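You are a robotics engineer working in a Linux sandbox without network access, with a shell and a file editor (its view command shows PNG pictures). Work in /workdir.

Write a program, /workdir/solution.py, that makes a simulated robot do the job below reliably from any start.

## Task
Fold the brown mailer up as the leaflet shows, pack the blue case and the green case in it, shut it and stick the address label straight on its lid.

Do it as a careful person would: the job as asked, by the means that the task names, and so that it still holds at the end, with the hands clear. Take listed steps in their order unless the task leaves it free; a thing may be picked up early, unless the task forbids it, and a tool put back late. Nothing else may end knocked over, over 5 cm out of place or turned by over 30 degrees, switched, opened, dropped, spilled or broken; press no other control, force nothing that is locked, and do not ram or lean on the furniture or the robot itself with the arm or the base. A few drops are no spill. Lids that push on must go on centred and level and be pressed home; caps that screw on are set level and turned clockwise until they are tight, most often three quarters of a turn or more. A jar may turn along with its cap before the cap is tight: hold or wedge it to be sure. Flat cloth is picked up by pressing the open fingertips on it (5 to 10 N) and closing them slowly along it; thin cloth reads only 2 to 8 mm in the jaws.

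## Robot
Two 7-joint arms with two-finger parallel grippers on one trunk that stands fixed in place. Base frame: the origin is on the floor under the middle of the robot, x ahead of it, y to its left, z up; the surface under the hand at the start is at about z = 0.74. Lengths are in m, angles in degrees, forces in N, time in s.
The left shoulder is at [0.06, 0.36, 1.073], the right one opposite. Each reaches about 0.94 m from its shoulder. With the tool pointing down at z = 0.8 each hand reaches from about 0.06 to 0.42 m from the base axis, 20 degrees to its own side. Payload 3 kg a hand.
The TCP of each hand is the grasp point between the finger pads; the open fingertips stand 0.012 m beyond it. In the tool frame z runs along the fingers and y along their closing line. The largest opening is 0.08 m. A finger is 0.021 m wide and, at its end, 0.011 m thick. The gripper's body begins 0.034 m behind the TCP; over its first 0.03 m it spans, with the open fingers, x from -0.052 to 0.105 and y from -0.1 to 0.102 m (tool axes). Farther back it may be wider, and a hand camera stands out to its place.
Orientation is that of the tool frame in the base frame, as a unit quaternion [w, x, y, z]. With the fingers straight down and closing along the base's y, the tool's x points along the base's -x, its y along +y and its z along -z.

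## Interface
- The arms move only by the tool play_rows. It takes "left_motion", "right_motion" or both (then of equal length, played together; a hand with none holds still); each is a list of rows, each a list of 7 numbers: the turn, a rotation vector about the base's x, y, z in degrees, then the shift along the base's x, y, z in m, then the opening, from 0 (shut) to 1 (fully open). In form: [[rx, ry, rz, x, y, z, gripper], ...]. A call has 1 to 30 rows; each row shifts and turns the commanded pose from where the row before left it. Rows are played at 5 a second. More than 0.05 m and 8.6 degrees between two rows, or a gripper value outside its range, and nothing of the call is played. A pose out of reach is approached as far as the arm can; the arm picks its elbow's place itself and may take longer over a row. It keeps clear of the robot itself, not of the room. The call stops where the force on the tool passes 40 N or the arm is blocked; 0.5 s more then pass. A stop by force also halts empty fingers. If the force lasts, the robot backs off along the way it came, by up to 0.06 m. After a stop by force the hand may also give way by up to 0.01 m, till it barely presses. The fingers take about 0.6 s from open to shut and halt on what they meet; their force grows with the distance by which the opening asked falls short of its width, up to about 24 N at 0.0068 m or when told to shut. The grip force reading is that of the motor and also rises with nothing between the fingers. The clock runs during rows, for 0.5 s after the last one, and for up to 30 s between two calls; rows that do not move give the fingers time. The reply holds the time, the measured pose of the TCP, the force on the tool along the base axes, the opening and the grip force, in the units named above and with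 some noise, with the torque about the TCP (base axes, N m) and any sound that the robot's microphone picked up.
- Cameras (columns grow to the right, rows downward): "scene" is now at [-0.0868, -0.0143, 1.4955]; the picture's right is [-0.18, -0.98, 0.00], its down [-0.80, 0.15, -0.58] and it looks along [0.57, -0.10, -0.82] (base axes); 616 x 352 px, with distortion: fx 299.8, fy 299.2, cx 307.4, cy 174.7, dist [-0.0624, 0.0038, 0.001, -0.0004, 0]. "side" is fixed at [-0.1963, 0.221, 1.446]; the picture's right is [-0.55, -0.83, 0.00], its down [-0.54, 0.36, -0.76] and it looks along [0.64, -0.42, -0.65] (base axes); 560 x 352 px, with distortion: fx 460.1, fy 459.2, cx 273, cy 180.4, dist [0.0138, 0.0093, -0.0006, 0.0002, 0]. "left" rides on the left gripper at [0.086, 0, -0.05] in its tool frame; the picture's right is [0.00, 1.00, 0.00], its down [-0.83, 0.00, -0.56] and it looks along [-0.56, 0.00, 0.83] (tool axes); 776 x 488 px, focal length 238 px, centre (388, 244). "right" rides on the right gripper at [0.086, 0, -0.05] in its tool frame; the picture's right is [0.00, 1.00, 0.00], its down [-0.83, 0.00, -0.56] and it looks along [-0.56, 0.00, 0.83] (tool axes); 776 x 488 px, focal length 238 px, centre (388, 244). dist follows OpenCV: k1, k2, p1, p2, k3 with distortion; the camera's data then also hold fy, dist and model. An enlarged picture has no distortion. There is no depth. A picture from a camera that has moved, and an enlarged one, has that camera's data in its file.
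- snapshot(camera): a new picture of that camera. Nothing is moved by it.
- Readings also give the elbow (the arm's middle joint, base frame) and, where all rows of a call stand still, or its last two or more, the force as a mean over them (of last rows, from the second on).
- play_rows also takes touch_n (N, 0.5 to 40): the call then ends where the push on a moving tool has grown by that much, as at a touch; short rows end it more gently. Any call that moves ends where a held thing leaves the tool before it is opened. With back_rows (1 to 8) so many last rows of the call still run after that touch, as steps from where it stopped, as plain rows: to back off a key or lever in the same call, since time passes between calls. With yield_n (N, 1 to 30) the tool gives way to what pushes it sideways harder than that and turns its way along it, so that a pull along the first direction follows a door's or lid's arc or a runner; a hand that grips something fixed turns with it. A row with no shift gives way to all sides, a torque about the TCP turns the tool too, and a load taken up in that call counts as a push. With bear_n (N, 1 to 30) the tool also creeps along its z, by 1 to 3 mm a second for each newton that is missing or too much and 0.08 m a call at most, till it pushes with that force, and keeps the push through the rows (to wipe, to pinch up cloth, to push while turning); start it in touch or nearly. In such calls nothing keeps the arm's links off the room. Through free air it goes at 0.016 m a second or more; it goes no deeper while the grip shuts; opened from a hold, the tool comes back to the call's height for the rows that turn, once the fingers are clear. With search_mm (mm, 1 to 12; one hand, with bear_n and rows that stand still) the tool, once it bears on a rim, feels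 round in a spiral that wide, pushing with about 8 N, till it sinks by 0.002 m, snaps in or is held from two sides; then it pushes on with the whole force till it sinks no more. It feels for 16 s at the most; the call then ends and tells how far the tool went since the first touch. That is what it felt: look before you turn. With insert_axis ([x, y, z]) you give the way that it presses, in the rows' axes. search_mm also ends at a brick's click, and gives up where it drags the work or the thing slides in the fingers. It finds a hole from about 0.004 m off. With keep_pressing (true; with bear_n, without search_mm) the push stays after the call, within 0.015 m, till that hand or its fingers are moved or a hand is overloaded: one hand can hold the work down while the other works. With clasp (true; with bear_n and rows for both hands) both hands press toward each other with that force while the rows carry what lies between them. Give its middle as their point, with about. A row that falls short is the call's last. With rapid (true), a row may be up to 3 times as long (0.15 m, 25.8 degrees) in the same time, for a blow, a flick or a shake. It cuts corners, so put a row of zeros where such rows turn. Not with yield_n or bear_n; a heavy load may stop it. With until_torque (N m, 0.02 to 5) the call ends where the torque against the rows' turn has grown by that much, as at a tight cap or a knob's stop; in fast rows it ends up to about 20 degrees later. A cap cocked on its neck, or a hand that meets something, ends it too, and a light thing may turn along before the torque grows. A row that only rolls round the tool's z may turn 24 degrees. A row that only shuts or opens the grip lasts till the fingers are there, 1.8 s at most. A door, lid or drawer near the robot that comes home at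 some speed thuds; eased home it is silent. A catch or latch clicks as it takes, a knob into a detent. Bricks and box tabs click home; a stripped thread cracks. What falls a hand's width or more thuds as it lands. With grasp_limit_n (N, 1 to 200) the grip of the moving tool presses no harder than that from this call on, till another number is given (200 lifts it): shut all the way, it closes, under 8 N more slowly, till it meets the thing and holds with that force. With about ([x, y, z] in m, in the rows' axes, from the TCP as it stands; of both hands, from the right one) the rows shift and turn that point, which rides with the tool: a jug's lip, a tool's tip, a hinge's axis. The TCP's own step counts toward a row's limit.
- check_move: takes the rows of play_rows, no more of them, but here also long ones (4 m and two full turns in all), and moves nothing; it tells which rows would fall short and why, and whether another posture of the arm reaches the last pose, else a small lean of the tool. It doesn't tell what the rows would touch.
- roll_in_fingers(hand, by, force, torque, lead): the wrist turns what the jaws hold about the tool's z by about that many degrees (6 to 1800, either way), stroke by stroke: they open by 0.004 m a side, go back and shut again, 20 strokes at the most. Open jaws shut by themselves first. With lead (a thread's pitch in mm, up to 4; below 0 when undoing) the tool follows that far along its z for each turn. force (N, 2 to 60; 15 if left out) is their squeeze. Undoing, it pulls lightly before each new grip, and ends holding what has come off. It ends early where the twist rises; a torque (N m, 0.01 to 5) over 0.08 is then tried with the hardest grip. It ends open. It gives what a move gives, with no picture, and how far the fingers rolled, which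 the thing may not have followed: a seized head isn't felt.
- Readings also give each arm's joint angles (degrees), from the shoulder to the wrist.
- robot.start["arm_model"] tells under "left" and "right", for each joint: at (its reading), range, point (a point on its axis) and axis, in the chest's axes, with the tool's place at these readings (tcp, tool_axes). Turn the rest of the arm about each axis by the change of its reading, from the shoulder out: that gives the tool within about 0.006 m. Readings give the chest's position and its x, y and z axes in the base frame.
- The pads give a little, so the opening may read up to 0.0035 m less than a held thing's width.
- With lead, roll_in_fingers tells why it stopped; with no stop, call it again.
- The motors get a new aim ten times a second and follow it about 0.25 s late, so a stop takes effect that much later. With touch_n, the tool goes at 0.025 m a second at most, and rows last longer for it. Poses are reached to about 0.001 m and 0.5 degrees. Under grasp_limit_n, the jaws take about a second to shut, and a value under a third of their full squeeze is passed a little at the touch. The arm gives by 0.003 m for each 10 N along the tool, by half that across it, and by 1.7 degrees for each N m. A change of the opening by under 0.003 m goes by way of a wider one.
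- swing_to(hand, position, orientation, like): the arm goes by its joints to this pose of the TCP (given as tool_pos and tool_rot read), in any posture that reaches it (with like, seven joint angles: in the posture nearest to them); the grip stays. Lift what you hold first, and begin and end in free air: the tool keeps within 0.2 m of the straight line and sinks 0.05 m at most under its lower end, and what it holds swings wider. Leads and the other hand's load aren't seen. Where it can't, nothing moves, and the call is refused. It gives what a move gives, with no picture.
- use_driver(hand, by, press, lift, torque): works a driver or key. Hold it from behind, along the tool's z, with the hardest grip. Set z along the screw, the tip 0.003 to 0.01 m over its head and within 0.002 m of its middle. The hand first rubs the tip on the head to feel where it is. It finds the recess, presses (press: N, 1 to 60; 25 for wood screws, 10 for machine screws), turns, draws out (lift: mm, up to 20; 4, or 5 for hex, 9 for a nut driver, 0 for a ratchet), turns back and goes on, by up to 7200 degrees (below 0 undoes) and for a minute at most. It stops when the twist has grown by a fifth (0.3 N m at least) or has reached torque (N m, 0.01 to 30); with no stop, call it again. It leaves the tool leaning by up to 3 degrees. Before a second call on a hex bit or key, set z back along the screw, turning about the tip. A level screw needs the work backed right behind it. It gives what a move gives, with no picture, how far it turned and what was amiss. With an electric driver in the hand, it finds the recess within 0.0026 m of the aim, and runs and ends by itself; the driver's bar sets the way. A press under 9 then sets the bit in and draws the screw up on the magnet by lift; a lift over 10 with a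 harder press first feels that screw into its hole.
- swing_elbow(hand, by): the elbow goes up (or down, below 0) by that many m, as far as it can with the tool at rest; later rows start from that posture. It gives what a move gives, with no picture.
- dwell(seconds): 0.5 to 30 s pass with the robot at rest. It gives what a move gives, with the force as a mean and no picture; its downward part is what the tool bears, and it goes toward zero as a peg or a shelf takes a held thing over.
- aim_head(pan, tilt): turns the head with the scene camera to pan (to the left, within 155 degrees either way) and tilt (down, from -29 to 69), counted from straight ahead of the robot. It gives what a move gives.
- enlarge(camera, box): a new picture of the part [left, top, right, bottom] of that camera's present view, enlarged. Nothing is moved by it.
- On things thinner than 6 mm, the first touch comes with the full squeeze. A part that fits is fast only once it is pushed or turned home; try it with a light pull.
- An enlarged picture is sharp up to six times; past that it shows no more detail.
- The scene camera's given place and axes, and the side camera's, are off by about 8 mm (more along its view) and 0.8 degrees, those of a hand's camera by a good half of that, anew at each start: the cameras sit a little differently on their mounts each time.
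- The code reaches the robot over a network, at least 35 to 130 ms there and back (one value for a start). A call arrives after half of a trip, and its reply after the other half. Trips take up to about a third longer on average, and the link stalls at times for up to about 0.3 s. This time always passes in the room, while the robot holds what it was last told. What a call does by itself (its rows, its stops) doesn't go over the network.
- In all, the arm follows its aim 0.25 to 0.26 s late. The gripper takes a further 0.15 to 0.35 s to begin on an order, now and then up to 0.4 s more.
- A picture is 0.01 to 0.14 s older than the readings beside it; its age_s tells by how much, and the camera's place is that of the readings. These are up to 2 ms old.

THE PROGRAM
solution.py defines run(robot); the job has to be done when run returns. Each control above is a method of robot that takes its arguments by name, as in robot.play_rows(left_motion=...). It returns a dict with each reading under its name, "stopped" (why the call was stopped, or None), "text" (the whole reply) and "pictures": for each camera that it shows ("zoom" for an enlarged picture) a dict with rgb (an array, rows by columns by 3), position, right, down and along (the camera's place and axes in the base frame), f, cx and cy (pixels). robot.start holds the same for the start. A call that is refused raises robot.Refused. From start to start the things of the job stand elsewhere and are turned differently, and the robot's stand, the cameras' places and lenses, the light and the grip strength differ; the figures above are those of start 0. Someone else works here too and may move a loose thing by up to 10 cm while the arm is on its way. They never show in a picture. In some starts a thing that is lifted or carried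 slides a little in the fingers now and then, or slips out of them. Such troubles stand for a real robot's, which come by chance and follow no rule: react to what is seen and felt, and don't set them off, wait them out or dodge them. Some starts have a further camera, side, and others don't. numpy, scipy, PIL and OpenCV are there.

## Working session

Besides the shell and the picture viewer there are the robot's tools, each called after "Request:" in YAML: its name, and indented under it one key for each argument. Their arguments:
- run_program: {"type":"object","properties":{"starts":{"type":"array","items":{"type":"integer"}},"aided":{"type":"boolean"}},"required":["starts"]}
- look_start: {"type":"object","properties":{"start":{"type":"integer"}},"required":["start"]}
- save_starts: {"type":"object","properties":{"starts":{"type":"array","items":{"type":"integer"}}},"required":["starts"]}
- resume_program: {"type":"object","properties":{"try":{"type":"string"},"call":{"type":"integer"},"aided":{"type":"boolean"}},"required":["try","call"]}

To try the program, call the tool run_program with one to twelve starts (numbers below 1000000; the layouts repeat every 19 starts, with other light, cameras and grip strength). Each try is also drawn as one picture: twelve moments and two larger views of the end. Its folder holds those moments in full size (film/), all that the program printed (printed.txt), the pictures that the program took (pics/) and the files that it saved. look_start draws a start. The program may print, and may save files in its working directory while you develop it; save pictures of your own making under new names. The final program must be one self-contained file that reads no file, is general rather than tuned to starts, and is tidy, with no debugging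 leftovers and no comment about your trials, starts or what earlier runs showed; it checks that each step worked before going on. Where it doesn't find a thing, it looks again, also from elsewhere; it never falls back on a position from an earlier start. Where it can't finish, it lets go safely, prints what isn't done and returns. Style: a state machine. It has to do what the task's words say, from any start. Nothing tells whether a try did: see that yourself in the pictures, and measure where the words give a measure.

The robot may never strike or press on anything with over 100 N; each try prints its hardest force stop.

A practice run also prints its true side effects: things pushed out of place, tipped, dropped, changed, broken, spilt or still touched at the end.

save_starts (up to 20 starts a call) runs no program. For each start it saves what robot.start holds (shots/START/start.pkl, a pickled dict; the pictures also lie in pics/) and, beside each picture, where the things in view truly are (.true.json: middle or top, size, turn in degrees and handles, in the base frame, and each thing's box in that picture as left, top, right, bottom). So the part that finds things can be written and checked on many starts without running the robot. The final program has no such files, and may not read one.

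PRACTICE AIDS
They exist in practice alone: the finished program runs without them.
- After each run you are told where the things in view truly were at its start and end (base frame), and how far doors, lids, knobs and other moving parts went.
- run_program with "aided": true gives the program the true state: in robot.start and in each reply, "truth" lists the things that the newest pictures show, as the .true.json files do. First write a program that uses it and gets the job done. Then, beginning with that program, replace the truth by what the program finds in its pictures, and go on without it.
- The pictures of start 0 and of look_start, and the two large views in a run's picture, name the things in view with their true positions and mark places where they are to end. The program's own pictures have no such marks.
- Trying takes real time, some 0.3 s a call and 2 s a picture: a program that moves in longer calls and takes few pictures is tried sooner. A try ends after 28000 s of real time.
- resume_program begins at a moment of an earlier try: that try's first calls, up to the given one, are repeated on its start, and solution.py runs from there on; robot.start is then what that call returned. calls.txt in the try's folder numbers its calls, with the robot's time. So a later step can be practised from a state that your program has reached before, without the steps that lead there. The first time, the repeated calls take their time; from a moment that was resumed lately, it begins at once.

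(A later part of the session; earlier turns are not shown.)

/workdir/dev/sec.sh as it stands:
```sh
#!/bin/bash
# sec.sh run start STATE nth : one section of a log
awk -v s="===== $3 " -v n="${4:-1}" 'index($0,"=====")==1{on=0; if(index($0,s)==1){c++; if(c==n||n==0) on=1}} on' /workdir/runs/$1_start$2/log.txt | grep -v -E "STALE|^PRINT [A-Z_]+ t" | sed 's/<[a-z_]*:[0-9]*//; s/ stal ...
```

View /tmp/m.png

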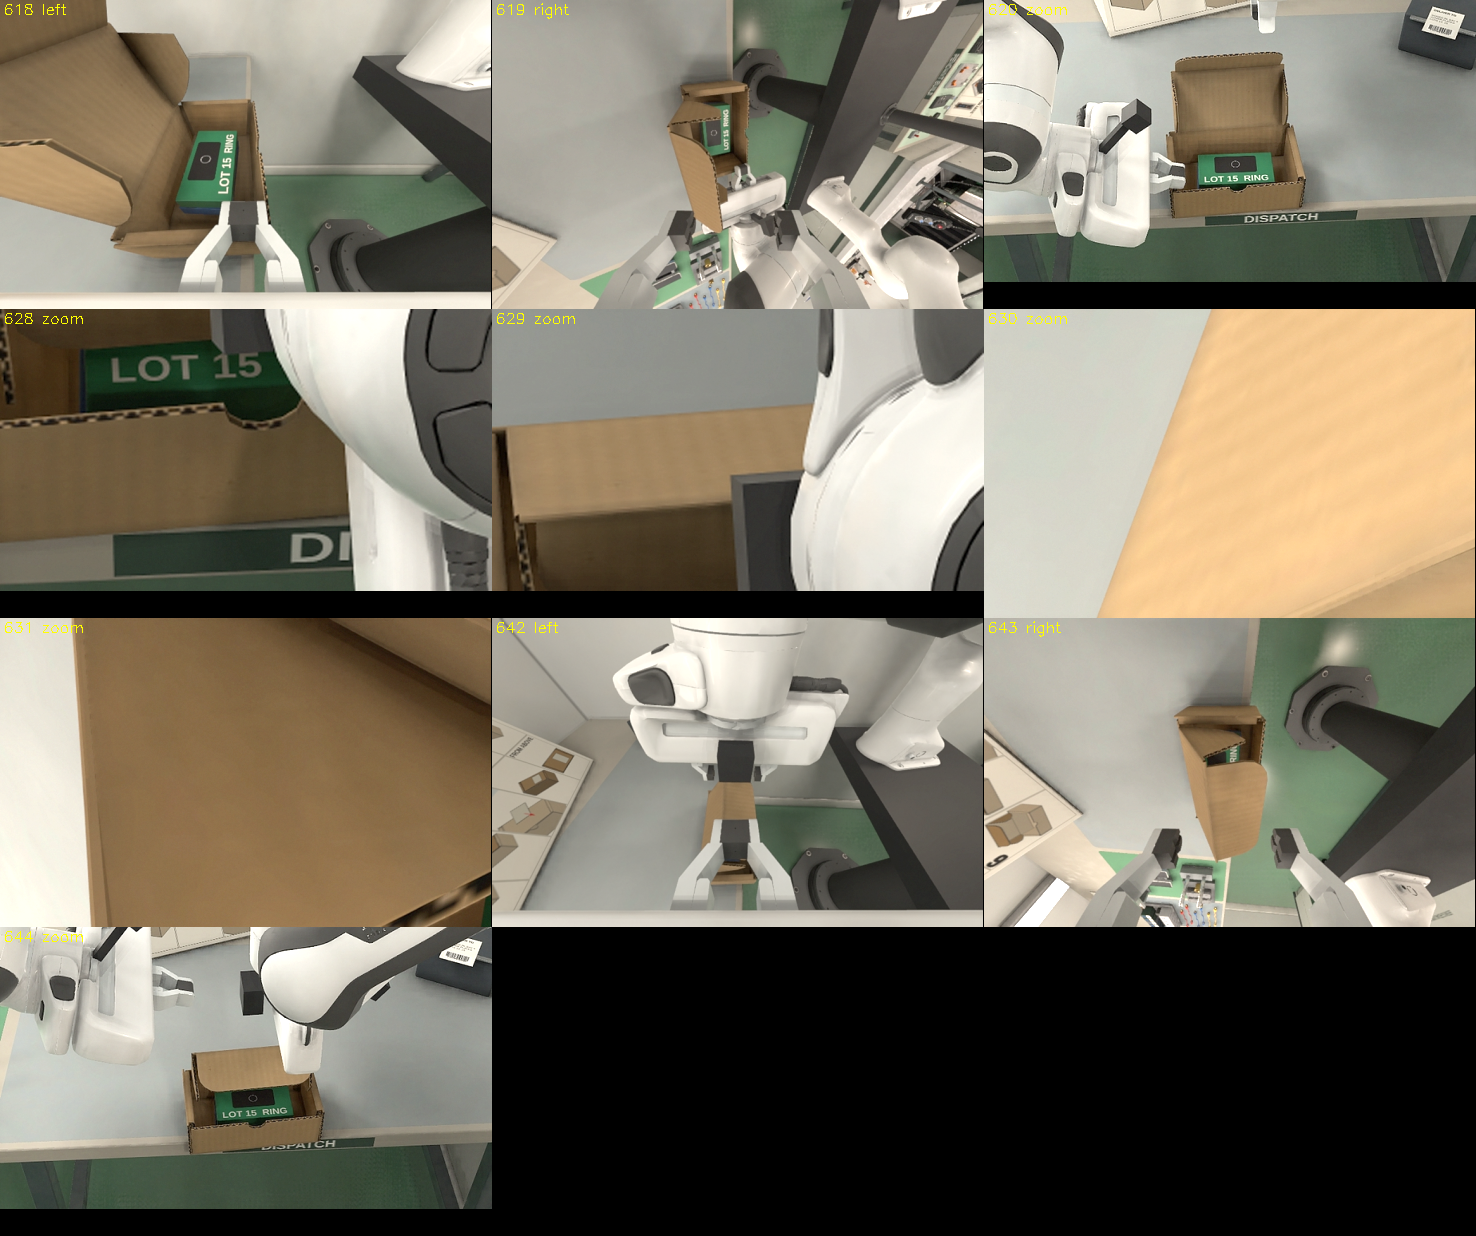

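```bash
cd /workdir/dev; cat mock.py; cat t.py t2.py
```

```text
"""Offline mock: blank with plastic creases + two floating compliant hands, robot-like API."""
import numpy as np, mujoco, cv2, ast
from scipy.spatial.transform import Rotation as Rot
A=np.array
def arc(cx,cy,r,a0,a1,n=4): return [(cx+r*np.cos(a),cy+r*np.sin(a)) for a in np.radians(np.linspace(a0,a1,n))]
def rect(x0,x1,y0,y1): return [(x0,y0),(x1,y0),(x1,y1),(x0,y1)]
MU=[.85]
P={}  # name: parent, pivot, axis, polys, crease length
P['base']=(None,None,None,[rect(-74.5,74.5,-45.6,45.6)]+[[(s*x,y) for x,y in q] for s in(1,-1) for q in(rect(74.5,83.2,11,45.6),rect(74.5,83.2,-45.6,-11),rect(79.5,83.2,-11,11))],0)
P['fw']=('base',(0,-45.6),(-1,0),[rect(-80,-11,-103.5,-45.6),rect(11,80,-103.5,-45.6),rect(-11,11,-93,-45.6)],160)
P['bw']=('base',(0,45.6),(1,0),[rect(-80,80,45.6,103.6)],160)
P['lid']=('bw',(0,103.6),(1,0),[rect(-72,72,103.6,191.2)],144)
P['tuck']=('lid',(0,191.2),(1,0),[[(-67.5,191.2),(67.5,191.2)]+arc(47.5,222,20,0,90)+arc(-47.5,222,20,90,180)],135)
for s,n in((1,'r'),(-1,'l')):
    m=lambda q:[(s*x,y) for x,y in q]
    ear=[(80,49),(121,49),(121,86),(97,101.5),(80,101.5)]
    P[n+'fe']=('fw',(s*80,-75),(0,-s),[m([(x,-y) for x,y in ear])],52)
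    P[n+'be']=('bw',(s*80,75),(0,-s),[m(ear)],52)
    P[n+'ow']=('base',(s*83.2,0),(0,-s),[m(rect(83.2,141.3,-46.5,46.5))],91)
    P[n+'wt']=(n+'ow',(s*141.3,0),(0,-s),[m(rect(141.3,148,-42.5,42.5))],85)
    P[n+'iw']=(n+'wt',(s*148,0),(0,-s),[m([(148,-42.3),(204.5,-39.5),(204.5,39.5),(148,42.3)]),m(rect(204.5,207.5,-9,9))],85)
    P[n+'w']=('lid',(s*72,145),(0,-s),[m([(72,106),(88,111),(103,121),(114,132),(121,143),(121,167),(72,184)])],78)
FULL={'fw':'front wall','bw':'back wall','lid':'lid','tuck':'tuck flap'}
for n,w in(('r','right'),('l','left')): FULL.update({n+'fe':w+' front ear',n+'be':w+' back ear',n+'ow':w+' outer wall',n+'wt':w+' wall top',n+'iw':w+' inner wall',n+'w':w+' lid wing'})
SETX=[0,14,21,31,40,58,88,113,132,141,147,180,400]; SETY=[0,0,4,10,15.5,27,44.5,59,72,78,83,104,320]
MX=[0,6,12,21,40,88,147,400]; MY=[0,.042,.065,.095,.135,.185,.23,.26]
def vs(v): return ' '.join('%.6f'%x for x in np.ravel(v))
def build(c,yaw,edge,cases):
    meshes=[]
    def mesh(v): meshes.append('<mesh name="m%d" vertex="%s"/>'%(len(meshes),vs(A(v)/1000))); return 'm%d'%(len(meshes)-1)
    def panel(n):
        par,piv,ax,polys,L=P[n]
        s='<body name="%s" %s>'%(n,'pos="%f %f 0.7415" euler="0 0 %f"'%(c[0],c[1],yaw) if par is None else '')
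        s+='<joint type="free" damping="0.00002"/>' if par is None else '<joint name="%s" pos="%s" axis="%s" armature="0.00001" damping="%f" range="-170 178"/>'%(n,vs(A([*piv,0])/1000),vs([*ax,0]),L*1e-5)
        for i,q in enumerate(polys): s+='<geom name="%s.%d" type="mesh" mesh="%s" density="150" friction="0.45" rgba=".8 .6 .38 1"/>'%(n,i,mesh([(x,y,z) for x,y in q for z in(-1.5,1.5)]))
        if n=='base': s+='<site name="rslot" pos=".0765 0 0" size=".001"/><site name="lslot" pos="-.0765 0 0" size=".001"/>'
        if n[1:]=='iw': s+='<site name="%s" pos="%f 0 0" size=".001"/>'%(n,.206 if n[0]=='r' else -.206)
        return s+''.join(panel(k) for k in P if P[k][0]==n)+'</body>'
    def hand(h,y):
        g=lambda n,v,col,mu=MU[0]:'<body gravcomp="1"><geom name="%s.%s" type="mesh" mesh="%s" mass=".001" priority="1" friction="%f .004" condim="4" rgba="%s 1" contype="%d" conaffinity="%d"/></body>'%(h,n,mesh(v),mu,col,2 if h=='left' else 4,5 if h=='left' else 3)
        box=lambda x,y,z:[(a,b,c_) for a in x for b in y for c_ in z]
        s='<body name="%s" pos="0.45 %f 1.02" quat="0 0 1 0" gravcomp="1"><joint type="free"/><inertial pos="0 0 0" mass="3" diaginertia=".03 .03 .03"/>'%(h,y)
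        s+=g('body',[(a*t,b*w,z) for t,w,z in((14,98,-34),(20,102,-40),(23,102,-60),(27,100,-85),(27,80,-110)) for a in(1,-1) for b in(1,-1)],'.9 .9 .9',.6)
        s+=g('block',box((-52,-20),(-13,13),(-46,-83)),'.6 .6 .9',.6)
        Rc=Rot.from_euler('y',-34,degrees=True).as_matrix()
        s+=g('cam',A(box((-12.5,12.5),(-12.5,12.5),(-12.5,12.5)))@Rc.T+[95,0,-67],'.9 .3 .3',.6)
        s+=g('stick',[(x,b,z+d) for x,z in((30,-97),(85,-72)) for b in(-6,6) for d in(-5,5)],'.5 .3 .3',.6)
        s+=g('link7',[(x,y_,z) for x,y_ in arc(0,0,45,0,330,12) for z in(-110,-260)],'.8 .8 .8',.6)
        for k in(1,-1):
            s+='<body name="%s%d" gravcomp="1"><joint name="%s%d" type="slide" axis="0 %d 0" range="0 .04" damping="60" armature=".5"/><inertial pos="0 0 0" mass=".05" diaginertia="1e-5 1e-5 1e-5"/>'%(h,k,h,k,k)
            s+=g('fin%d'%k,[(a*t,k*y_,z) for t,ys,z in((8.75,(1.2,11),12),(10.5,(1.5,25),-23),(10.5,(1.5,26),-36)) for a in(1,-1) for y_ in ys],'.35 .35 .35')
            s+=g('pad%d'%k,box((-8.5,8.5),(0,8*k),(-6,11.2)),'.15 .15 .15')+'</body>'
        return s+'</body>'
    body=panel('base')+hand('left',.25)+hand('right',-.3)
    for i,(x,y,z,a) in enumerate(cases): body+='<body name="case%d" pos="%f %f %f" euler="0 0 %f"><freejoint/><geom name="case%d." type="box" size=".049 .026 .008" mass=".05" friction=".45" rgba="%s 1"/></body>'%(i,x,y,z,a,i,('.2 .3 .9','.2 .8 .4')[i])
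    ex=''.join('<exclude body1="%s1" body2="%s-1"/>'%(h,h) for h in('left','right'))+'<exclude body1="row" body2="riw"/><exclude body1="low" body2="liw"/>'*0
    eq=''.join('<joint joint1="%s1" joint2="%s-1" solref=".004 1" solimp=".999 .9999 .001"/>'%(h,h) for h in('left','right'))
    eq+=''.join('<connect site1="%siw" site2="%sslot" active="false" solref=".01 1"/>'%(n,n) for n in 'rl')
    return mujoco.MjModel.from_xml_string('''<mujoco><option timestep="0.002" integrator="implicitfast" cone="elliptic" impratio="100"/>
<default><geom solref=".005 1" solimp=".98 .995 .001"/></default><asset>%s</asset><worldbody>
<geom name="table." type="box" size=".4 .9 .02" pos="%f 0 .72" priority="1" friction=".3" rgba=".55 .62 .66 1"/>%s</worldbody><contact>%s</contact><equality>%s</equality></mujoco>'''%(''.join(meshes),edge+.4,body,ex,eq))
class Mock:
    class Refused(Exception): pass
    def __init__(s,c=(.5,0),yaw=-90,edge=.35,cases=(),law='plateau',seed=0,sets=None,gain=1,dahl=1.,now=None):
        s.m=m=build(c,yaw,edge,cases); s.d=d=mujoco.MjData(m); s.rng=np.random.default_rng(seed); s.law=law; s.nc=len(cases)
        s.J=[n for n in P if n!='base']; s.jid=A([m.joint(n).id for n in s.J]); s.qa=m.jnt_qposadr[s.jid]; s.L=A([P[n][4] for n in s.J])/160*gain
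        s.peak=np.zeros(len(s.J))+14.; s.rest=np.zeros(len(s.J)); s.latch={'r':False,'l':False}
        for n,v in (sets or {}).items():
            i=s.J.index(n); s.rest[i]=v; s.peak[i]=max(14,np.interp(abs(v),SETY[1:],SETX[1:])); d.qpos[s.qa[i]]=np.radians(v)
        for n,v in (now or {}).items(): d.qpos[s.qa[s.J.index(n)]]=np.radians(v)
        s.dahl=np.sign(s.rest)*dahl; s.th=np.degrees(d.qpos[s.qa])
        s.H={}
        for h in('left','right'):
            b=m.body(h); da=m.jnt_dofadr[b.jntadr[0]]; m.dof_damping[da:da+3]=170; m.dof_damping[da+3:da+6]=2
            f=[m.joint(h+k).id for k in('1','-1')]; d.qpos[m.jnt_qposadr[f]]=.04
            s.H[h]=dict(b=b.id,da=da,qa=m.jnt_qposadr[b.jntadr[0]],fq=m.jnt_qposadr[f],fd=m.jnt_dofadr[f],g=1.,lim=24.,keep=False,F=np.zeros(3),T=np.zeros(3),gf=0,off=np.zeros(3))
        for h,H in s.H.items(): H['p'],H['R']=s.pose(h); H['ap'],H['aR']=s.pose(h)
        s.frames=[]; s.film=0; s.touch={}; s.sounds=[]; s.hi=np.zeros(len(s.J)); s.view=dict(); s.maxF=0
        s.step(.3); s.start=s.reply(None); s.start['arm_model']=ast.literal_eval(open('/workdir/runs/002_start4/printed.txt').read().split('\n')[1]); s.start['pictures']={}
    def pose(s,h): b=s.H[h]['b']; return s.d.xpos[b].copy(),s.d.xmat[b].reshape(3,3).copy()
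    def creases(s):
        th=np.degrees(s.d.qpos[s.qa]); s.hi=np.maximum(s.hi,th)
        s.peak=np.maximum(s.peak,abs(th)); e=s.peak-np.interp(s.peak,SETX,SETY)
        s.rest=np.clip(s.rest,th-e,th+e)
        band=.5+.1*abs(s.rest); s.dahl=np.clip(s.dahl-(th-s.th)/2.5,-1,1); s.th=th
        k=np.interp(s.peak,MX,MY)/(e+2*band)
        s.m.jnt_stiffness[s.jid]=k*s.L*57.3; s.m.qpos_spring[s.qa]=np.radians(s.rest+band*(s.dahl-np.sign(s.rest)))
        for i,n in enumerate('rl'):
            if not s.latch[n] and th[s.J.index(n+'iw')]>50 and np.linalg.norm(s.d.site_xpos[s.m.site(n+'iw').id]-s.d.site_xpos[s.m.site(n+'slot').id])<.003: s.latch[n]=True; s.sounds.append('a click'); s.d.eq_active[2+i]=1
    def step(s,T,fn=None):
        m,d=s.m,s.d; n=max(1,int(round(T/.008))); e=np.zeros(3); q=np.zeros(4); q2=np.zeros(4)
        for i in range(n):
            if fn: fn((i+1)/n)
            for h,H in s.H.items():
                p,R=s.pose(h); H['ap']+=(H['p']-H['ap'])*.06; mujoco.mju_mat2Quat(q,(H['R']@H['aR'].T).ravel()); mujoco.mju_quat2Vel(e,q,1)
                mujoco.mju_axisAngle2Quat(q2,e/(np.linalg.norm(e)+1e-12),np.linalg.norm(e)*.06); M=np.zeros(9); mujoco.mju_quat2Mat(M,q2); H['aR']=M.reshape(3,3)@H['aR']
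                mujoco.mju_mat2Quat(q,(H['aR']@R.T).ravel()); mujoco.mju_quat2Vel(e,q,1)
                F=2600*(H['ap']+H['off']-p); Tq=34*e; d.xfrc_applied[H['b']]=[*F,*Tq]; v=d.qvel[H['da']:H['da']+6]
                H['F']=H['F']*.8+.2*(170*v[:3]-F); H['T']=H['T']*.8+.2*(2*R@v[3:]-Tq)
                w=d.qpos[H['fq']].sum(); H['gf']=np.clip((H['g']*.08-w)*3500,-H['lim'],24); d.qfrc_applied[H['fd']]=H['gf']; m.dof_damping[H['fd']]=300
            s.creases()
            mujoco.mj_step(m,d,4)
            if i%5==0:
                f=np.zeros(6)
                for j in range(d.ncon):
                    a,b=sorted([m.geom(int(g)).name for g in d.contact[j].geom],key=lambda x:not x.startswith(('left','right')))
                    if a.startswith(('left','right')):
                        mujoco.mj_contactForce(m,d,j,f); k=a[0].upper()+a.split('.')[1][:3]+'-'+(b if b.startswith(('left','right')) else b.split('.')[0]); s.touch[k]=max(s.touch.get(k,0),f[0])
            if s.film and d.time>=s.nextf: s.nextf+=s.film; s.shot()
    def ang(s): return dict(zip(s.J,np.degrees(s.d.qpos[s.qa])))
    def truth(s):
        b=s.m.body('base').id; R=s.d.xmat[b].reshape(3,3)
        T=[dict(name='brown mailer',centre=s.d.xpos[b].tolist(),yaw=np.degrees(np.arctan2(R[1,0],R[0,0])),tilt=np.degrees(np.arccos(min(1,R[2,2]))),exact=True)]
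        for i in range(s.nc):
            b=s.m.body('case%d'%i).id; R=s.d.xmat[b].reshape(3,3); T.append(dict(name='case',centre=s.d.xpos[b].tolist(),yaw=np.degrees(np.arctan2(R[1,0],R[0,0]))))
        return T+[dict(name='brown mailer '+FULL[n],now=a) for n,a in s.ang().items()]
    def reply(s,stopped):
        r=dict(clock=round(s.d.time,1),stopped=stopped,text='\n'.join('sound: '+x for x in s.sounds),truth=s.truth(),pictures={}); s.sounds=[]
        r['chest position']=[0,0,1.0723]; r['chest axes']=np.eye(3).tolist()
        for h,H in s.H.items():
            p,R=s.pose(h); q=Rot.from_matrix(R).as_quat()
            r.update({h+'_tool_pos':p-H['off'],h+'_tool_rot':[q[3],*q[:3]],h+'_force':H['F'].copy(),h+'_ft_torque':H['T'].copy(),h+'_gripper_width':s.d.qpos[H['fq']].sum(),h+'_gripper_force':abs(H['gf']),h+'_joint angles':H.get('q',[-30,0,0,120,0,50,0])})
        return r
    def reset(s,h): H=s.H[h]; H['p'],H['R']=s.pose(h); H['p']=H['p']-H['off']; H['keep']=False
    def play_rows(s,left_motion=None,right_motion=None,touch_n=None,bear_n=None,keep_pressing=False,grasp_limit_n=None,rapid=False,insert_axis=None):
        rows={h:A(v,float) for h,v in(('left',left_motion),('right',right_motion)) if v is not None}; N=len(next(iter(rows.values()))); assert N<=30; stop=None
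        for h,v in rows.items():
            assert (np.linalg.norm(v[:,:3],axis=1)<=8.6).all() and (np.linalg.norm(v[:,3:6],axis=1)<=.05).all() and (v[:,6]>=0).all() and (v[:,6]<=1).all()
            if s.H[h]['keep']: s.reset(h)
            if grasp_limit_n: s.H[h]['lim']=min(24,grasp_limit_n)
        F0={h:s.H[h]['F'].copy() for h in rows}
        for i in range(N):
            T=max(.2,max(np.linalg.norm(v[i,3:6]) for v in rows.values())/.025) if touch_n else .2
            for h,v in rows.items():
                if not v[i,:6].any() and abs(v[i,6]-s.H[h]['g'])>.04: T=max(T,.9)
            n=int(round(T/.04))
            for k in range(n):
                for h,v in rows.items():
                    H=s.H[h]; H['p']=H['p']+v[i,3:6]/n; H['R']=Rot.from_rotvec(v[i,:3]/n,degrees=True).as_matrix()@H['R']; H['g']=v[i,6]
                    if bear_n: z=H['R'][:,2] if insert_axis is None else A(insert_axis); H['p']=H['p']+z*(.016 if -H['F']@z<.4 and not v[i,:6].any() else np.clip((bear_n+H['F']@z)*.001,-.02,.02))*.04
                    if touch_n and np.linalg.norm(H['F']-F0[h])>touch_n: stop='touch'
                for H in s.H.values():
                    s.maxF=max(s.maxF,np.linalg.norm(H['F']))
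                    if np.linalg.norm(H['F'])>40: stop='force'
                if stop: break
                s.step(.04)
            if stop: break
        if stop:
            for h in s.H:
                if stop=='force' or not s.H[h]['keep']: s.reset(h)
        s.step(.5); r=s.reply(stop)
        if bear_n:
            for h in rows:
                if keep_pressing: s.H[h]['keep']=True
        return r
    def dwell(s,seconds): s.step(seconds); return s.reply(None)
    def swing_to(s,hand,position,orientation,like=None):
        H=s.H[hand]; H['q']=like; s.d.qpos[H['qa']:H['qa']+7]=[*position,*orientation]; mujoco.mj_forward(s.m,s.d); H['p'],H['R']=s.pose(hand); H['ap'],H['aR']=s.pose(hand); H['keep']=False; s.step(.1); return s.reply(None)
    def snapshot(s,camera): return dict(truth=s.truth(),pictures={},text='',stopped=None)
    enlarge=lambda s,camera,box:s.snapshot(camera)
    def log(s,t=''):
        a=s.ang(); T=s.truth()[0]
        print('%-10s t=%.0f'%(t,s.d.time),' '.join('%s=%.0f%s'%(n,a[n],'(%.0f)'%h if h>a[n]+6 else '') for n,h in zip(s.J,s.hi) if abs(a[n])>1.5 or h>8),'| at %.1f %.1f z%.1f yaw%.1f tilt%.0f'%(*(A(T['centre'])*1000-[500,0,741.5]),T['yaw']+90,T['tilt']),'latch' *sum(s.latch.values()),'|',' '.join('%s:%.0f'%kv for kv in s.touch.items() if kv[1]>.15))
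        s.touch={}; s.hi=np.degrees(s.d.qpos[s.qa])
    def roll(s,dt,**view): s.film=dt; s.nextf=s.d.time; s.view=view
    def shot(s,**kw):
        v=dict(az=-25,el=25,at=(.52,0,.81),size=.42,W=300,Hh=230); v.update(s.view); v.update(kw); W,Hh=v['W'],v['Hh']
        az,el=np.radians([v['az'],v['el']]); f=A([np.cos(el)*np.cos(az),-np.cos(el)*np.sin(az),-np.sin(el)]); r=np.cross(f,[0,0,1]); r/=np.linalg.norm(r); dn=np.cross(f,r); D=1.5
        u,w=np.meshgrid((np.arange(W)-W/2)/W*v['size']/D,(np.arange(Hh)-Hh/2)/W*v['size']/D); V=(f+u[...,None]*r+w[...,None]*dn).reshape(-1,3); V/=np.linalg.norm(V,axis=1)[:,None]
        g=np.zeros(len(V),np.int32); dist=np.zeros(len(V)); nr=np.zeros(len(V)*3)
        mujoco.mj_multiRay(s.m,s.d,A(v['at'])-D*f,V.ravel(),None,1,-1,g,dist,nr,len(V),5)
        sh=.45+.55*abs(nr.reshape(-1,3)@A([-.5,.3,.81])); im=(s.m.geom_rgba[g,2::-1]*sh[:,None]*255*(g>=0)[:,None]).reshape(Hh,W,3); bid=s.m.geom_bodyid[g].reshape(Hh,W)
        im[1:][bid[1:]!=bid[:-1]]*=.4; im[:,1:][bid[:,1:]!=bid[:,:-1]]*=.4; im=im.astype('u1').copy(); cv2.putText(im,'%.1f'%s.d.time,(2,12),0,.45,(0,255,255),1); s.frames.append(im)
    def save(s,cols=5,path='/tmp/m.png'):
        F=s.frames+[s.frames[0]*0]*(-len(s.frames)%cols); cv2.imwrite(path,np.vstack([np.hstack(F[i:i+cols]) for i in range(0,len(F),cols)]))
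if __name__=='__main__':
    import time
    t=time.time(); r=Mock(sets=dict(fw=80,bw=80,rfe=90,rbe=90,riw=20)); r.step(1); print(time.time()-t); r.log(); t=time.time(); r.shot(size=.8); r.shot(az=60); print(time.time()-t); r.save(2)
"""harness: exec library + mock"""
import sys,io,contextlib,re; sys.path.insert(0,'/workdir/dev')
from mock import Mock,FULL
for f in('core.py','kin.py','shape.py','fold.py'): exec(compile(open('/workdir/dev/'+f).read(),f,'exec'))
np.set_printoptions(precision=1,suppress=True,linewidth=200)
class MockEyes:
    def __init__(s,r,err): s.r=r; s.err=err; s.check_mailer()
    def check_mailer(s):
        t=s.r.truth()[0]; S=Site(vec(*t['centre'][:2],.74),t['yaw']); s.site=Site(S.point((*s.err[:2],0)),S.yaw+s.err[2]); s.angles={FULL[k]:v for k,v in s.r.ang().items()}
    def slopes(s): return s.angles['back wall'],s.angles['back wall']+s.angles['lid']
    def case(s,i): t=s.r.truth()[1+i]; return Site(vec(*t['centre'][:2],.74),t['yaw'])
def simple_swing(self,hand,pose,*later): self.swing_to(hand,pose,np.zeros(7))
Hands.swing=simple_swing; REC=[]
_play=Hands.play; VERB=[0]
def play(self,paths,*a,**k):
    f=sys._getframe(1)
    while f.f_code.co_name in('move','move_both','bear','play','carry'): f=f.f_back
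    for h,p in paths.items(): REC.extend((h,f.f_code.co_name,x,None) for x in p)
    out=_play(self,paths,*a,**k)
    if VERB[0] and f.f_code.co_name not in('travel','fly_over','hold','land','let_go'): self.robot.log('%s:%d w%.1f'%(f.f_code.co_name[:9],f.f_lineno,self.width(next(iter(paths)))))
    return out
Hands.play=play
def setup(err=(0,0,0),**kw):
    r=Mock(c=(.5,0),yaw=-90,edge=.2,**kw); H=Hands(r); E=MockEyes(r,err); G.r=r; G.E=E; return r,Worker(H,E,'left'),Worker(H,E,'right')
class G: pass
def par(f,jobs):
    import multiprocessing as mp
    global _w
    def _w(j):
        o=io.StringIO()
        with contextlib.redirect_stdout(o):
            try: f(*j)
            except Trouble as e: print('TROUBLE',e); G.r.log('x')
        return '%s\n%s'%(j,o.getvalue())
    with mp.Pool(2) as p:
        for s in p.imap(_w,jobs): print(s,end='',flush=True)
def boxed(err=(0,0,0),packed=False,cases=(),now={},**sets):
    S=dict(fw=76,bw=76,lid=12,tuck=-8,rfe=88,lfe=88,rbe=88,lbe=88,row=47,low=47,rwt=47,lwt=47,riw=58,liw=58); S.update(sets)
    r,L,R=setup(err,sets=S,now={**dict(fw=89,bw=89,row=89.5,low=89.5,rwt=90,lwt=90,riw=90.5,liw=90.5),**now},cases=[(.504,0,.7512,-90),(.504,0,.7674,-90)] if packed else cases)
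    log=r.log
    def short(t):
        o=io.StringIO()
        with contextlib.redirect_stdout(o): log(t)
        print(re.sub(r' ([lr]([fb]e|ow|wt|iw))=\S+|latch','',o.getvalue()),end='')
    r.log=short; return r,L,R
exec(open('/workdir/dev/t.py').read())
def f(kind):
    def do(name,g,*a,**k): out=g(*a,**k); G.E.check_mailer(); r.log(name); return out
    if kind=='a':
        r,L,R=setup(sets=dict(fw=78,bw=74,lid=4,rfe=-8,lfe=-8,rbe=-6,lbe=-6))
        L.hold('flap'); do('ear',R.fold_ear,-1); do('ear',R.fold_ear,1); do('raise',R.raise_flap,SIDE_FLAP,4,True); do('hold',L.hold_back_wall); do('roll',R.roll_side); do('letgo',L.let_go); do('draw',L.draw,Site(vec(.5,-.05,.74),-85)); do('hold',R.hold,'wall'); do('square',L.square_front_wall)
    if kind=='b':
        r,L,R=setup()
        L.hold('base'); do('front',R.raise_flap,FRONT_WALL,7,False); do('tuck',R.raise_flap,TUCK_EDGE,7,False); L.hold('flap'); do('draw',R.draw_back_wall); do('crease',R.crease_wall,1); do('crease',R.crease_wall,-1)
par(f,eval(sys.argv[1]))
```

```bash
cd /workdir; dev/sec.sh 064 13 SHUT 1 130 | grep -E "tip_lid|tuck_in"; dev/sec.sh 065 16 SHUT 1 130 | grep -E "tip_lid|tuck_in"; dev/sec.sh 065 5 RIGHT_WALL 1 140 | tail -32 | head -24;  dev/sec.sh 065 2 LEFT_WALL 1 140 | tail -9 | head -6
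```

```text
762 t945 tip_lid:842 R p[ 37 105 176] F[0 0 0] w52.0
763 t948 tip_lid:843 R p[ 36  16 144] F[0 0 2] w52.0
764 t950 tip_lid:844 R p[ 37  16 136] F[ 0 -2  3] w52.0
765 t952 tip_lid:845 R p[ 35  10 127] F[-1 -8 11] w31.1
768 t958 tuck_in:850 R p[ 36 -14  96] F[-1 -1  3] w30.8
769 t960 tuck_in:851 R p[ 38 -20  82] F[ 1 -1  8] w30.2
774 t963 tuck_in:853 R p[ 37 -32  82] F[0 0 4] w55.6
779 t967 tuck_in:855 R p[ 36 -30  80] F[ 1 -2  5] w52.1
789 t972 tuck_in:859 R p[ 37 -30  90] F[0 0 0] w52.7
790 t973 tuck_in:860 R p[ 38 -30 149] F[ 1  0 -1] w52.7
693 t805 tip_lid:828 R p[ 35 108 175] F[-1  0  1] w52.1
694 t808 tip_lid:829 R p[ 37  18 145] F[0 1 2] w52.1
695 t810 tip_lid:830 R p[ 36  17 135] F[ 1 -1  3] w52.2
696 t812 tip_lid:831 R p[ 36  13 125] F[0 0 4] w30.8
698 t816 tuck_in:836 R p[ 35 -15  98] F[ 0 -2  5] w30.9
699 t818 tuck_in:837 R p[ 36 -21  84] F[ 1 -2  3] w31.1
704 t822 tuck_in:839 R p[ 36 -27  97] F[ 1 10 25] w58.1
705 t823 tuck_in:841 L p[-121  -34   94] F[ 1  1 -1] w0.0 q[  2  24  16 143 105  64  11] R p[ 36 -24 106] F[-1  1  7] w48.6 q[ -2 
418 t474 roll_side:687 R p[76 -9 61] F[1 0 3] w50.1
  PEEK over [76.  -8.9 60.8] F [0.7 0.2 2.7] rbe=95 rlw=4 rwt=36 rfe=90 riw=68 lfe=-13 lbe=-9 row=90
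425 t477 roll_side:689 R p[65 -9 36] F[0 1 0] w53.6
426 t479 latch_side:698 R p[ 73 -11  36] F[-20   1   0] w53.2
427 t480 latch_side:700 R p[ 74 -10  36] F[-20   1  -1] w53.2
428 t482 latch_side:702 R p[76 -9 37] F[-9  0  3] w60.2
429 t483 latch_side:703 R p[77 -9 32] F[-6  0  4] w60.5
430 t485 bear:437 R p[ 77 -10  32] F[-6 -2  8] w60.5
431 t487 bear:437 R p[ 77 -10  31] F[-6 -2 17] w60.4
432 t489 latch_side:706 R p[73 -9 33] F[-6 -1  2] w53.6
433 t490 latch_side:707 R p[ 74 -10  34] F[-18   1   0] w53.7
434 t490 latch_side:700 R p[ 74 -10  34] F[-17   1   0] w53.7
435 t492 latch_side:702 R p[ 75 -10  35] F[-12   0   0] w56.1
436 t493 latch_side:703 R p[ 74 -10  33] F[-12  -3   9] w55.5
437 t495 bear:437 R p[73 -9 31] F[-13  -1   9] w55.1
438 t497 bear:437 R p[75 -9 32] F[-10  -4  27] w54.5
439 t500 latch_side:706 R p[ 72 -10  33] F[-3  1  0] w53.0
440 t500 latch_side:707 R p[ 72 -11  33] F[-19   0  -2] w53.2
441 t502 latch_side:700 R p[ 72 -11  33] F[-18   0  -2] w53.2
442 t503 latch_side:702 R p[ 78 -10  34] F[-8  1  2] w61.9
443 t504 latch_side:703 R p[77 -9 32] F[-6 -7 13] w61.3
444 t506 bear:437 R p[77 -9 32] F[-6 -3 12] w61.4
445 t508 bear:437 R p[77 -9 30] F[-4 -7 27] w62.2
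446 t510 latch_side:706 R p[79 -9 31] F[3 0 3] w50.2
553 t654 latch_side:700 L p[-80 -10  34] F[ 2  1 -1] w8.4
554 t656 latch_side:702 L p[-80 -10  34] F[ 0  0 -1] w9.1
555 t657 latch_side:703 L p[-80 -10  34] F[-2 -2 12] w9.1
556 t659 bear:437 L p[-80 -10  34] F[-3 -3 11] w9.1
557 t660 bear:437 L p[-80  -9  31] F[0 0 0] w9.2 q[ 33  28   5 133  -7  19  48] R p[ 82 -15  73] F[-1  0  2] w45.7 q[  2  26  10 144 107  63
PRINT Trouble rolling the left side in: the left hand was stopped: stopped in row 3 (left hand): the force on the tool passed its limit at 4
```

```bash
cd /workdir/dev; wc -l *.py; cat mk.sh; cat core.py
```

```text
    12 c1.py
    29 clear.py
     2 consts.py
   240 core.py
     8 data.py
   117 dbg.py
    42 e32.py
    60 e40.py
    23 e41.py
    14 e42.py
   535 fold.py
     8 g.py
   303 job.py
   117 kin.py
    15 lay.py
    90 lib.py
     7 m.py
   179 mock.py
    16 mont.py
    20 ortho.py
    72 pipe.py
    12 pv.py
    40 shape.py
    15 smoke.py
    95 stub.py
    45 t.py
    19 t1.py
    10 t2.py
  2145 total
#!/bin/bash
cd /workdir/dev; cat core.py kin.py shape.py fold.py $(ls eyes.py 2>/dev/null) job.py dbg.py consts.py "$@" > ../solution.py
python -c "compile(open('/workdir/solution.py').read(),'s','exec')"
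import re
from dataclasses import dataclass
from enum import Enum
from functools import partial

import cv2
import numpy as np
from scipy.optimize import least_squares
from scipy.spatial.transform import Rotation

MM = 1e-3
UP = np.array([0.0, 0.0, 1.0])
HANDS = ("left", "right")
TABLE = 0.74
FULL_OPENING = 80.0
TIP = 12.0      # mm from the TCP to the fingertips
GIVE = 0.3      # mm by which the arm gives for each newton along the tool
FINGER = 11.0   # mm, thickness of a fingertip


class Trouble(Exception):
    """A step did not go as it should."""


# ---------------------------------------------------------------- geometry

def vec(*values):
    return np.array(values, float)


def unit(v):
    return np.asarray(v, float) / np.linalg.norm(v)


def cos(degrees):
    return np.cos(np.radians(degrees))


def sin(degrees):
    return np.sin(np.radians(degrees))


def wrap(degrees, period=360):
    return (degrees + period / 2) % period - period / 2


def turn(axis, degrees):
    return Rotation.from_rotvec(unit(axis) * degrees, degrees=True).as_matrix()


def turn_between(start, end):
    return Rotation.from_matrix(end @ start.T).as_rotvec(degrees=True)


@dataclass
class Pose:
    """A hand: its TCP (m), its axes and its opening (mm)."""
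    p: np.ndarray
    R: np.ndarray
    width: float

    def shifted(self, by):
        return Pose(self.p + by, self.R, self.width)

    def raised(self, mm):
        return self.shifted(UP * mm * MM)

    def backed(self, mm):
        return self.shifted(-self.R[:, 2] * mm * MM)

    def opened(self, width):
        return Pose(self.p, self.R, width)

    def turned(self, axis, degrees, about):
        R = turn(axis, degrees)
        return Pose(about + R @ (self.p - about), R @ self.R, self.width)


@dataclass
class Site:
    """Axes on the table, in mm. With side = -1, x is mirrored, so one path serves both ends of the mailer."""
    origin: np.ndarray
    yaw: float
    side: int = 1

    def facing(self, side):
        return Site(self.origin, self.yaw, side)

    def vector(self, v):
        return turn(UP, self.yaw) @ (np.asarray(v, float) * [self.side, 1, 1])

    def point(self, at):
        return self.origin + self.vector(at) * MM

    def components(self, v):
        return (turn(UP, self.yaw).T @ v) * [self.side, 1, 1]

    def local(self, p):
        return self.components(p - self.origin) / MM

    def grip(self, at, along, camera, width, toward=None, by=0.0):
        """The pose with the fingers along `along` and the fingertips' middle at `at`.

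        With `toward`, it is the point `by` mm to that side on the closing line that lies at `at`.
        """
        z = unit(self.vector(along))
        y = unit(np.cross(z, self.vector(camera)))
        p = self.point(at) - z * TIP * MM
        if toward is not None:
            p = p - y * np.sign(y @ self.vector(toward)) * by * MM
        return Pose(p, np.column_stack([np.cross(y, z), y, z]), width)


DOWN, FRONT, BACK, INWARD, OUTWARD = vec(0, 0, -1), vec(0, -1, 0), vec(0, 1, 0), vec(-1, 0, 0), vec(1, 0, 0)


def leaning(toward, degrees):
    """The fingers' direction for a hand that leans over to that side."""
    return DOWN * cos(degrees) - unit(toward) * sin(degrees)


# ---------------------------------------------------------------- motion

class Hands:
    """Plays paths of poses and keeps track of what each hand was last told."""

    def __init__(self, robot):
        self.robot = robot
        self.reply = robot.start if "left_tool_pos" in robot.start else robot.dwell(seconds=0.5)
        self.aim = {hand: self.measured(hand) for hand in HANDS}
        self.arms = {hand: Arm(hand, robot.start["arm_model"][hand], self.reply) for hand in HANDS}
        self.heard = ""

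    def measured(self, hand):
        w, x, y, z = self.reply[hand + "_tool_rot"]
        return Pose(np.array(self.reply[hand + "_tool_pos"]), Rotation.from_quat([x, y, z, w]).as_matrix(),
                    self.width(hand))

    def width(self, hand):
        return float(np.clip(self.reply[hand + "_gripper_width"] / MM, 0, FULL_OPENING))

    def force(self, hand):
        return np.array(self.reply[hand + "_force"])

    def torque(self, hand):
        return np.array(self.reply[hand + "_ft_torque"])

    def joints(self, hand):
        return np.radians(self.reply[hand + "_joint angles"])

    def take_over(self, hand):
        self.aim[hand] = self.measured(hand).opened(self.aim[hand].width)

    def steps(self, paths, step, swing):
        """Cuts the hands' paths into equally many steps of at most `step` mm and `swing` degrees."""
        poses = {hand: [self.aim[hand]] for hand in paths}
        for goals in zip(*paths.values()):
            legs = [(done, done[-1], goal, turn_between(done[-1].R, goal.R)) for done, goal in zip(poses.values(), goals)]
            size = max(max(np.linalg.norm(goal.p - last.p) / MM / step, np.linalg.norm(spin) / swing) for _, last, goal, spin in legs)
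            count = max(1, int(np.ceil(size - 1e-6)))
            for done, last, goal, spin in legs:
                done += [Pose(last.p + (goal.p - last.p) * part, Rotation.from_rotvec(spin * part, degrees=True).as_matrix() @ last.R, goal.width)
                         for part in np.arange(1, count + 1) / count]
        return poses

    def play(self, paths, step=45, swing=8, rest=0, patience=4, **options):
        """Plays the hands' paths together. Returns why they were stopped, or None.

        Card that shifts in the fingers stops a call as if it had been dropped; `patience` is how often to go on then.
        """
        poses = {hand: path + path[-1:] * rest for hand, path in self.steps(paths, step, swing).items()}
        for first in range(0, len(next(iter(poses.values()))) - 1, 30):
            parts = {hand: path[first:first + 31] for hand, path in poses.items()}
            rows = {hand + "_motion": [np.r_[turn_between(a.R, b.R), b.p - a.p, np.clip(b.width / FULL_OPENING, 0, 1)].tolist()
                                       for a, b in zip(part, part[1:])] for hand, part in parts.items()}
            self.reply = self.robot.play_rows(**rows, **options)
            self.heard += self.reply["text"]
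            for hand, part in parts.items():
                self.aim[hand] = part[-1].shifted(self.aim[hand].p - part[0].p)
            stopped = self.reply["stopped"]
            if stopped or "out of reach" in self.reply["text"]:
                for hand in HANDS:
                    self.take_over(hand)
                row = re.search(r"in row (\d+)", stopped or "")
                if row and "left the tool" in stopped and patience:
                    return self.play({hand: path[first + int(row[1]):] for hand, path in poses.items()}, patience=patience - 1, **options)
                return stopped or "out of reach"
            for hand in paths if "bear_n" in options else ():
                aim = self.aim[hand]
                axis = vec(*options.get("insert_axis", aim.R[:, 2]))
                crept = (self.measured(hand).p - aim.p - GIVE * MM * self.force(hand)) @ axis
                self.aim[hand] = aim.shifted(axis * crept)
        return None

    def move_both(self, paths, **options):
        """Plays paths that have to run to their end."""
        stopped = self.play(paths, **options)
        if stopped:
            raise Trouble(f"the {' and '.join(paths)} hand was stopped: {stopped}")

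    def move(self, hand, *path, **options):
        self.move_both({hand: path}, **options)

    def swing(self, hand, pose, *later):
        """Goes to a pose by the joints, into a posture from which the hand can go straight on through the later poses."""
        arm, other = self.arms[hand], HANDS[hand == "left"]
        outward, now = vec(0, 1 if hand == "left" else -1, 0), self.joints(hand)
        room = min(-3, arm.wall_gap(now) - 5), min(35, arm.gap(now, self.arms[other], self.joints(other)) - 5)

        def clear(way, gap=room[1]):
            return way is not None and all(arm.wall_gap(q) > room[0] and arm.gap(q, self.arms[other], self.joints(other)) > gap for q in way)

        for _, posture in arm.postures([pose, *later]):
            for aside in (0, 0.07, -0.07, 0.14, -0.14, 0.21):
                goal = pose.shifted(outward * aside)
                level = Pose(goal.p, self.aim[hand].R, self.aim[hand].width)
                last_leg = arm.follow(posture, [goal])
                if not clear(last_leg, 0):
                    continue
                if not clear(np.linspace(now, last_leg[-1], 12)):
                    first_leg = arm.follow(now, [level])
                    if not clear(first_leg, 0) or not clear(np.linspace(first_leg[-1], last_leg[-1], 12)):
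                        continue
                    self.move(hand, level)
                    now = self.joints(hand)
                if self.swing_to(hand, goal, last_leg[-1]):
                    return self.move(hand, pose) if aside else None
        raise Trouble(f"the {hand} hand finds no way to its place")

    def swing_to(self, hand, pose, angles):
        x, y, z, w = Rotation.from_matrix(pose.R).as_quat()
        try:
            self.reply = self.robot.swing_to(hand=hand, position=pose.p.tolist(), orientation=[w, x, y, z], like=np.degrees(angles).tolist())
        except self.robot.Refused:
            return False
        self.aim[hand] = pose.opened(self.aim[hand].width)
        if self.reply["stopped"]:
            self.take_over(hand)
            raise Trouble(f"the {hand} hand was stopped: {self.reply['stopped']}")
        return True
```

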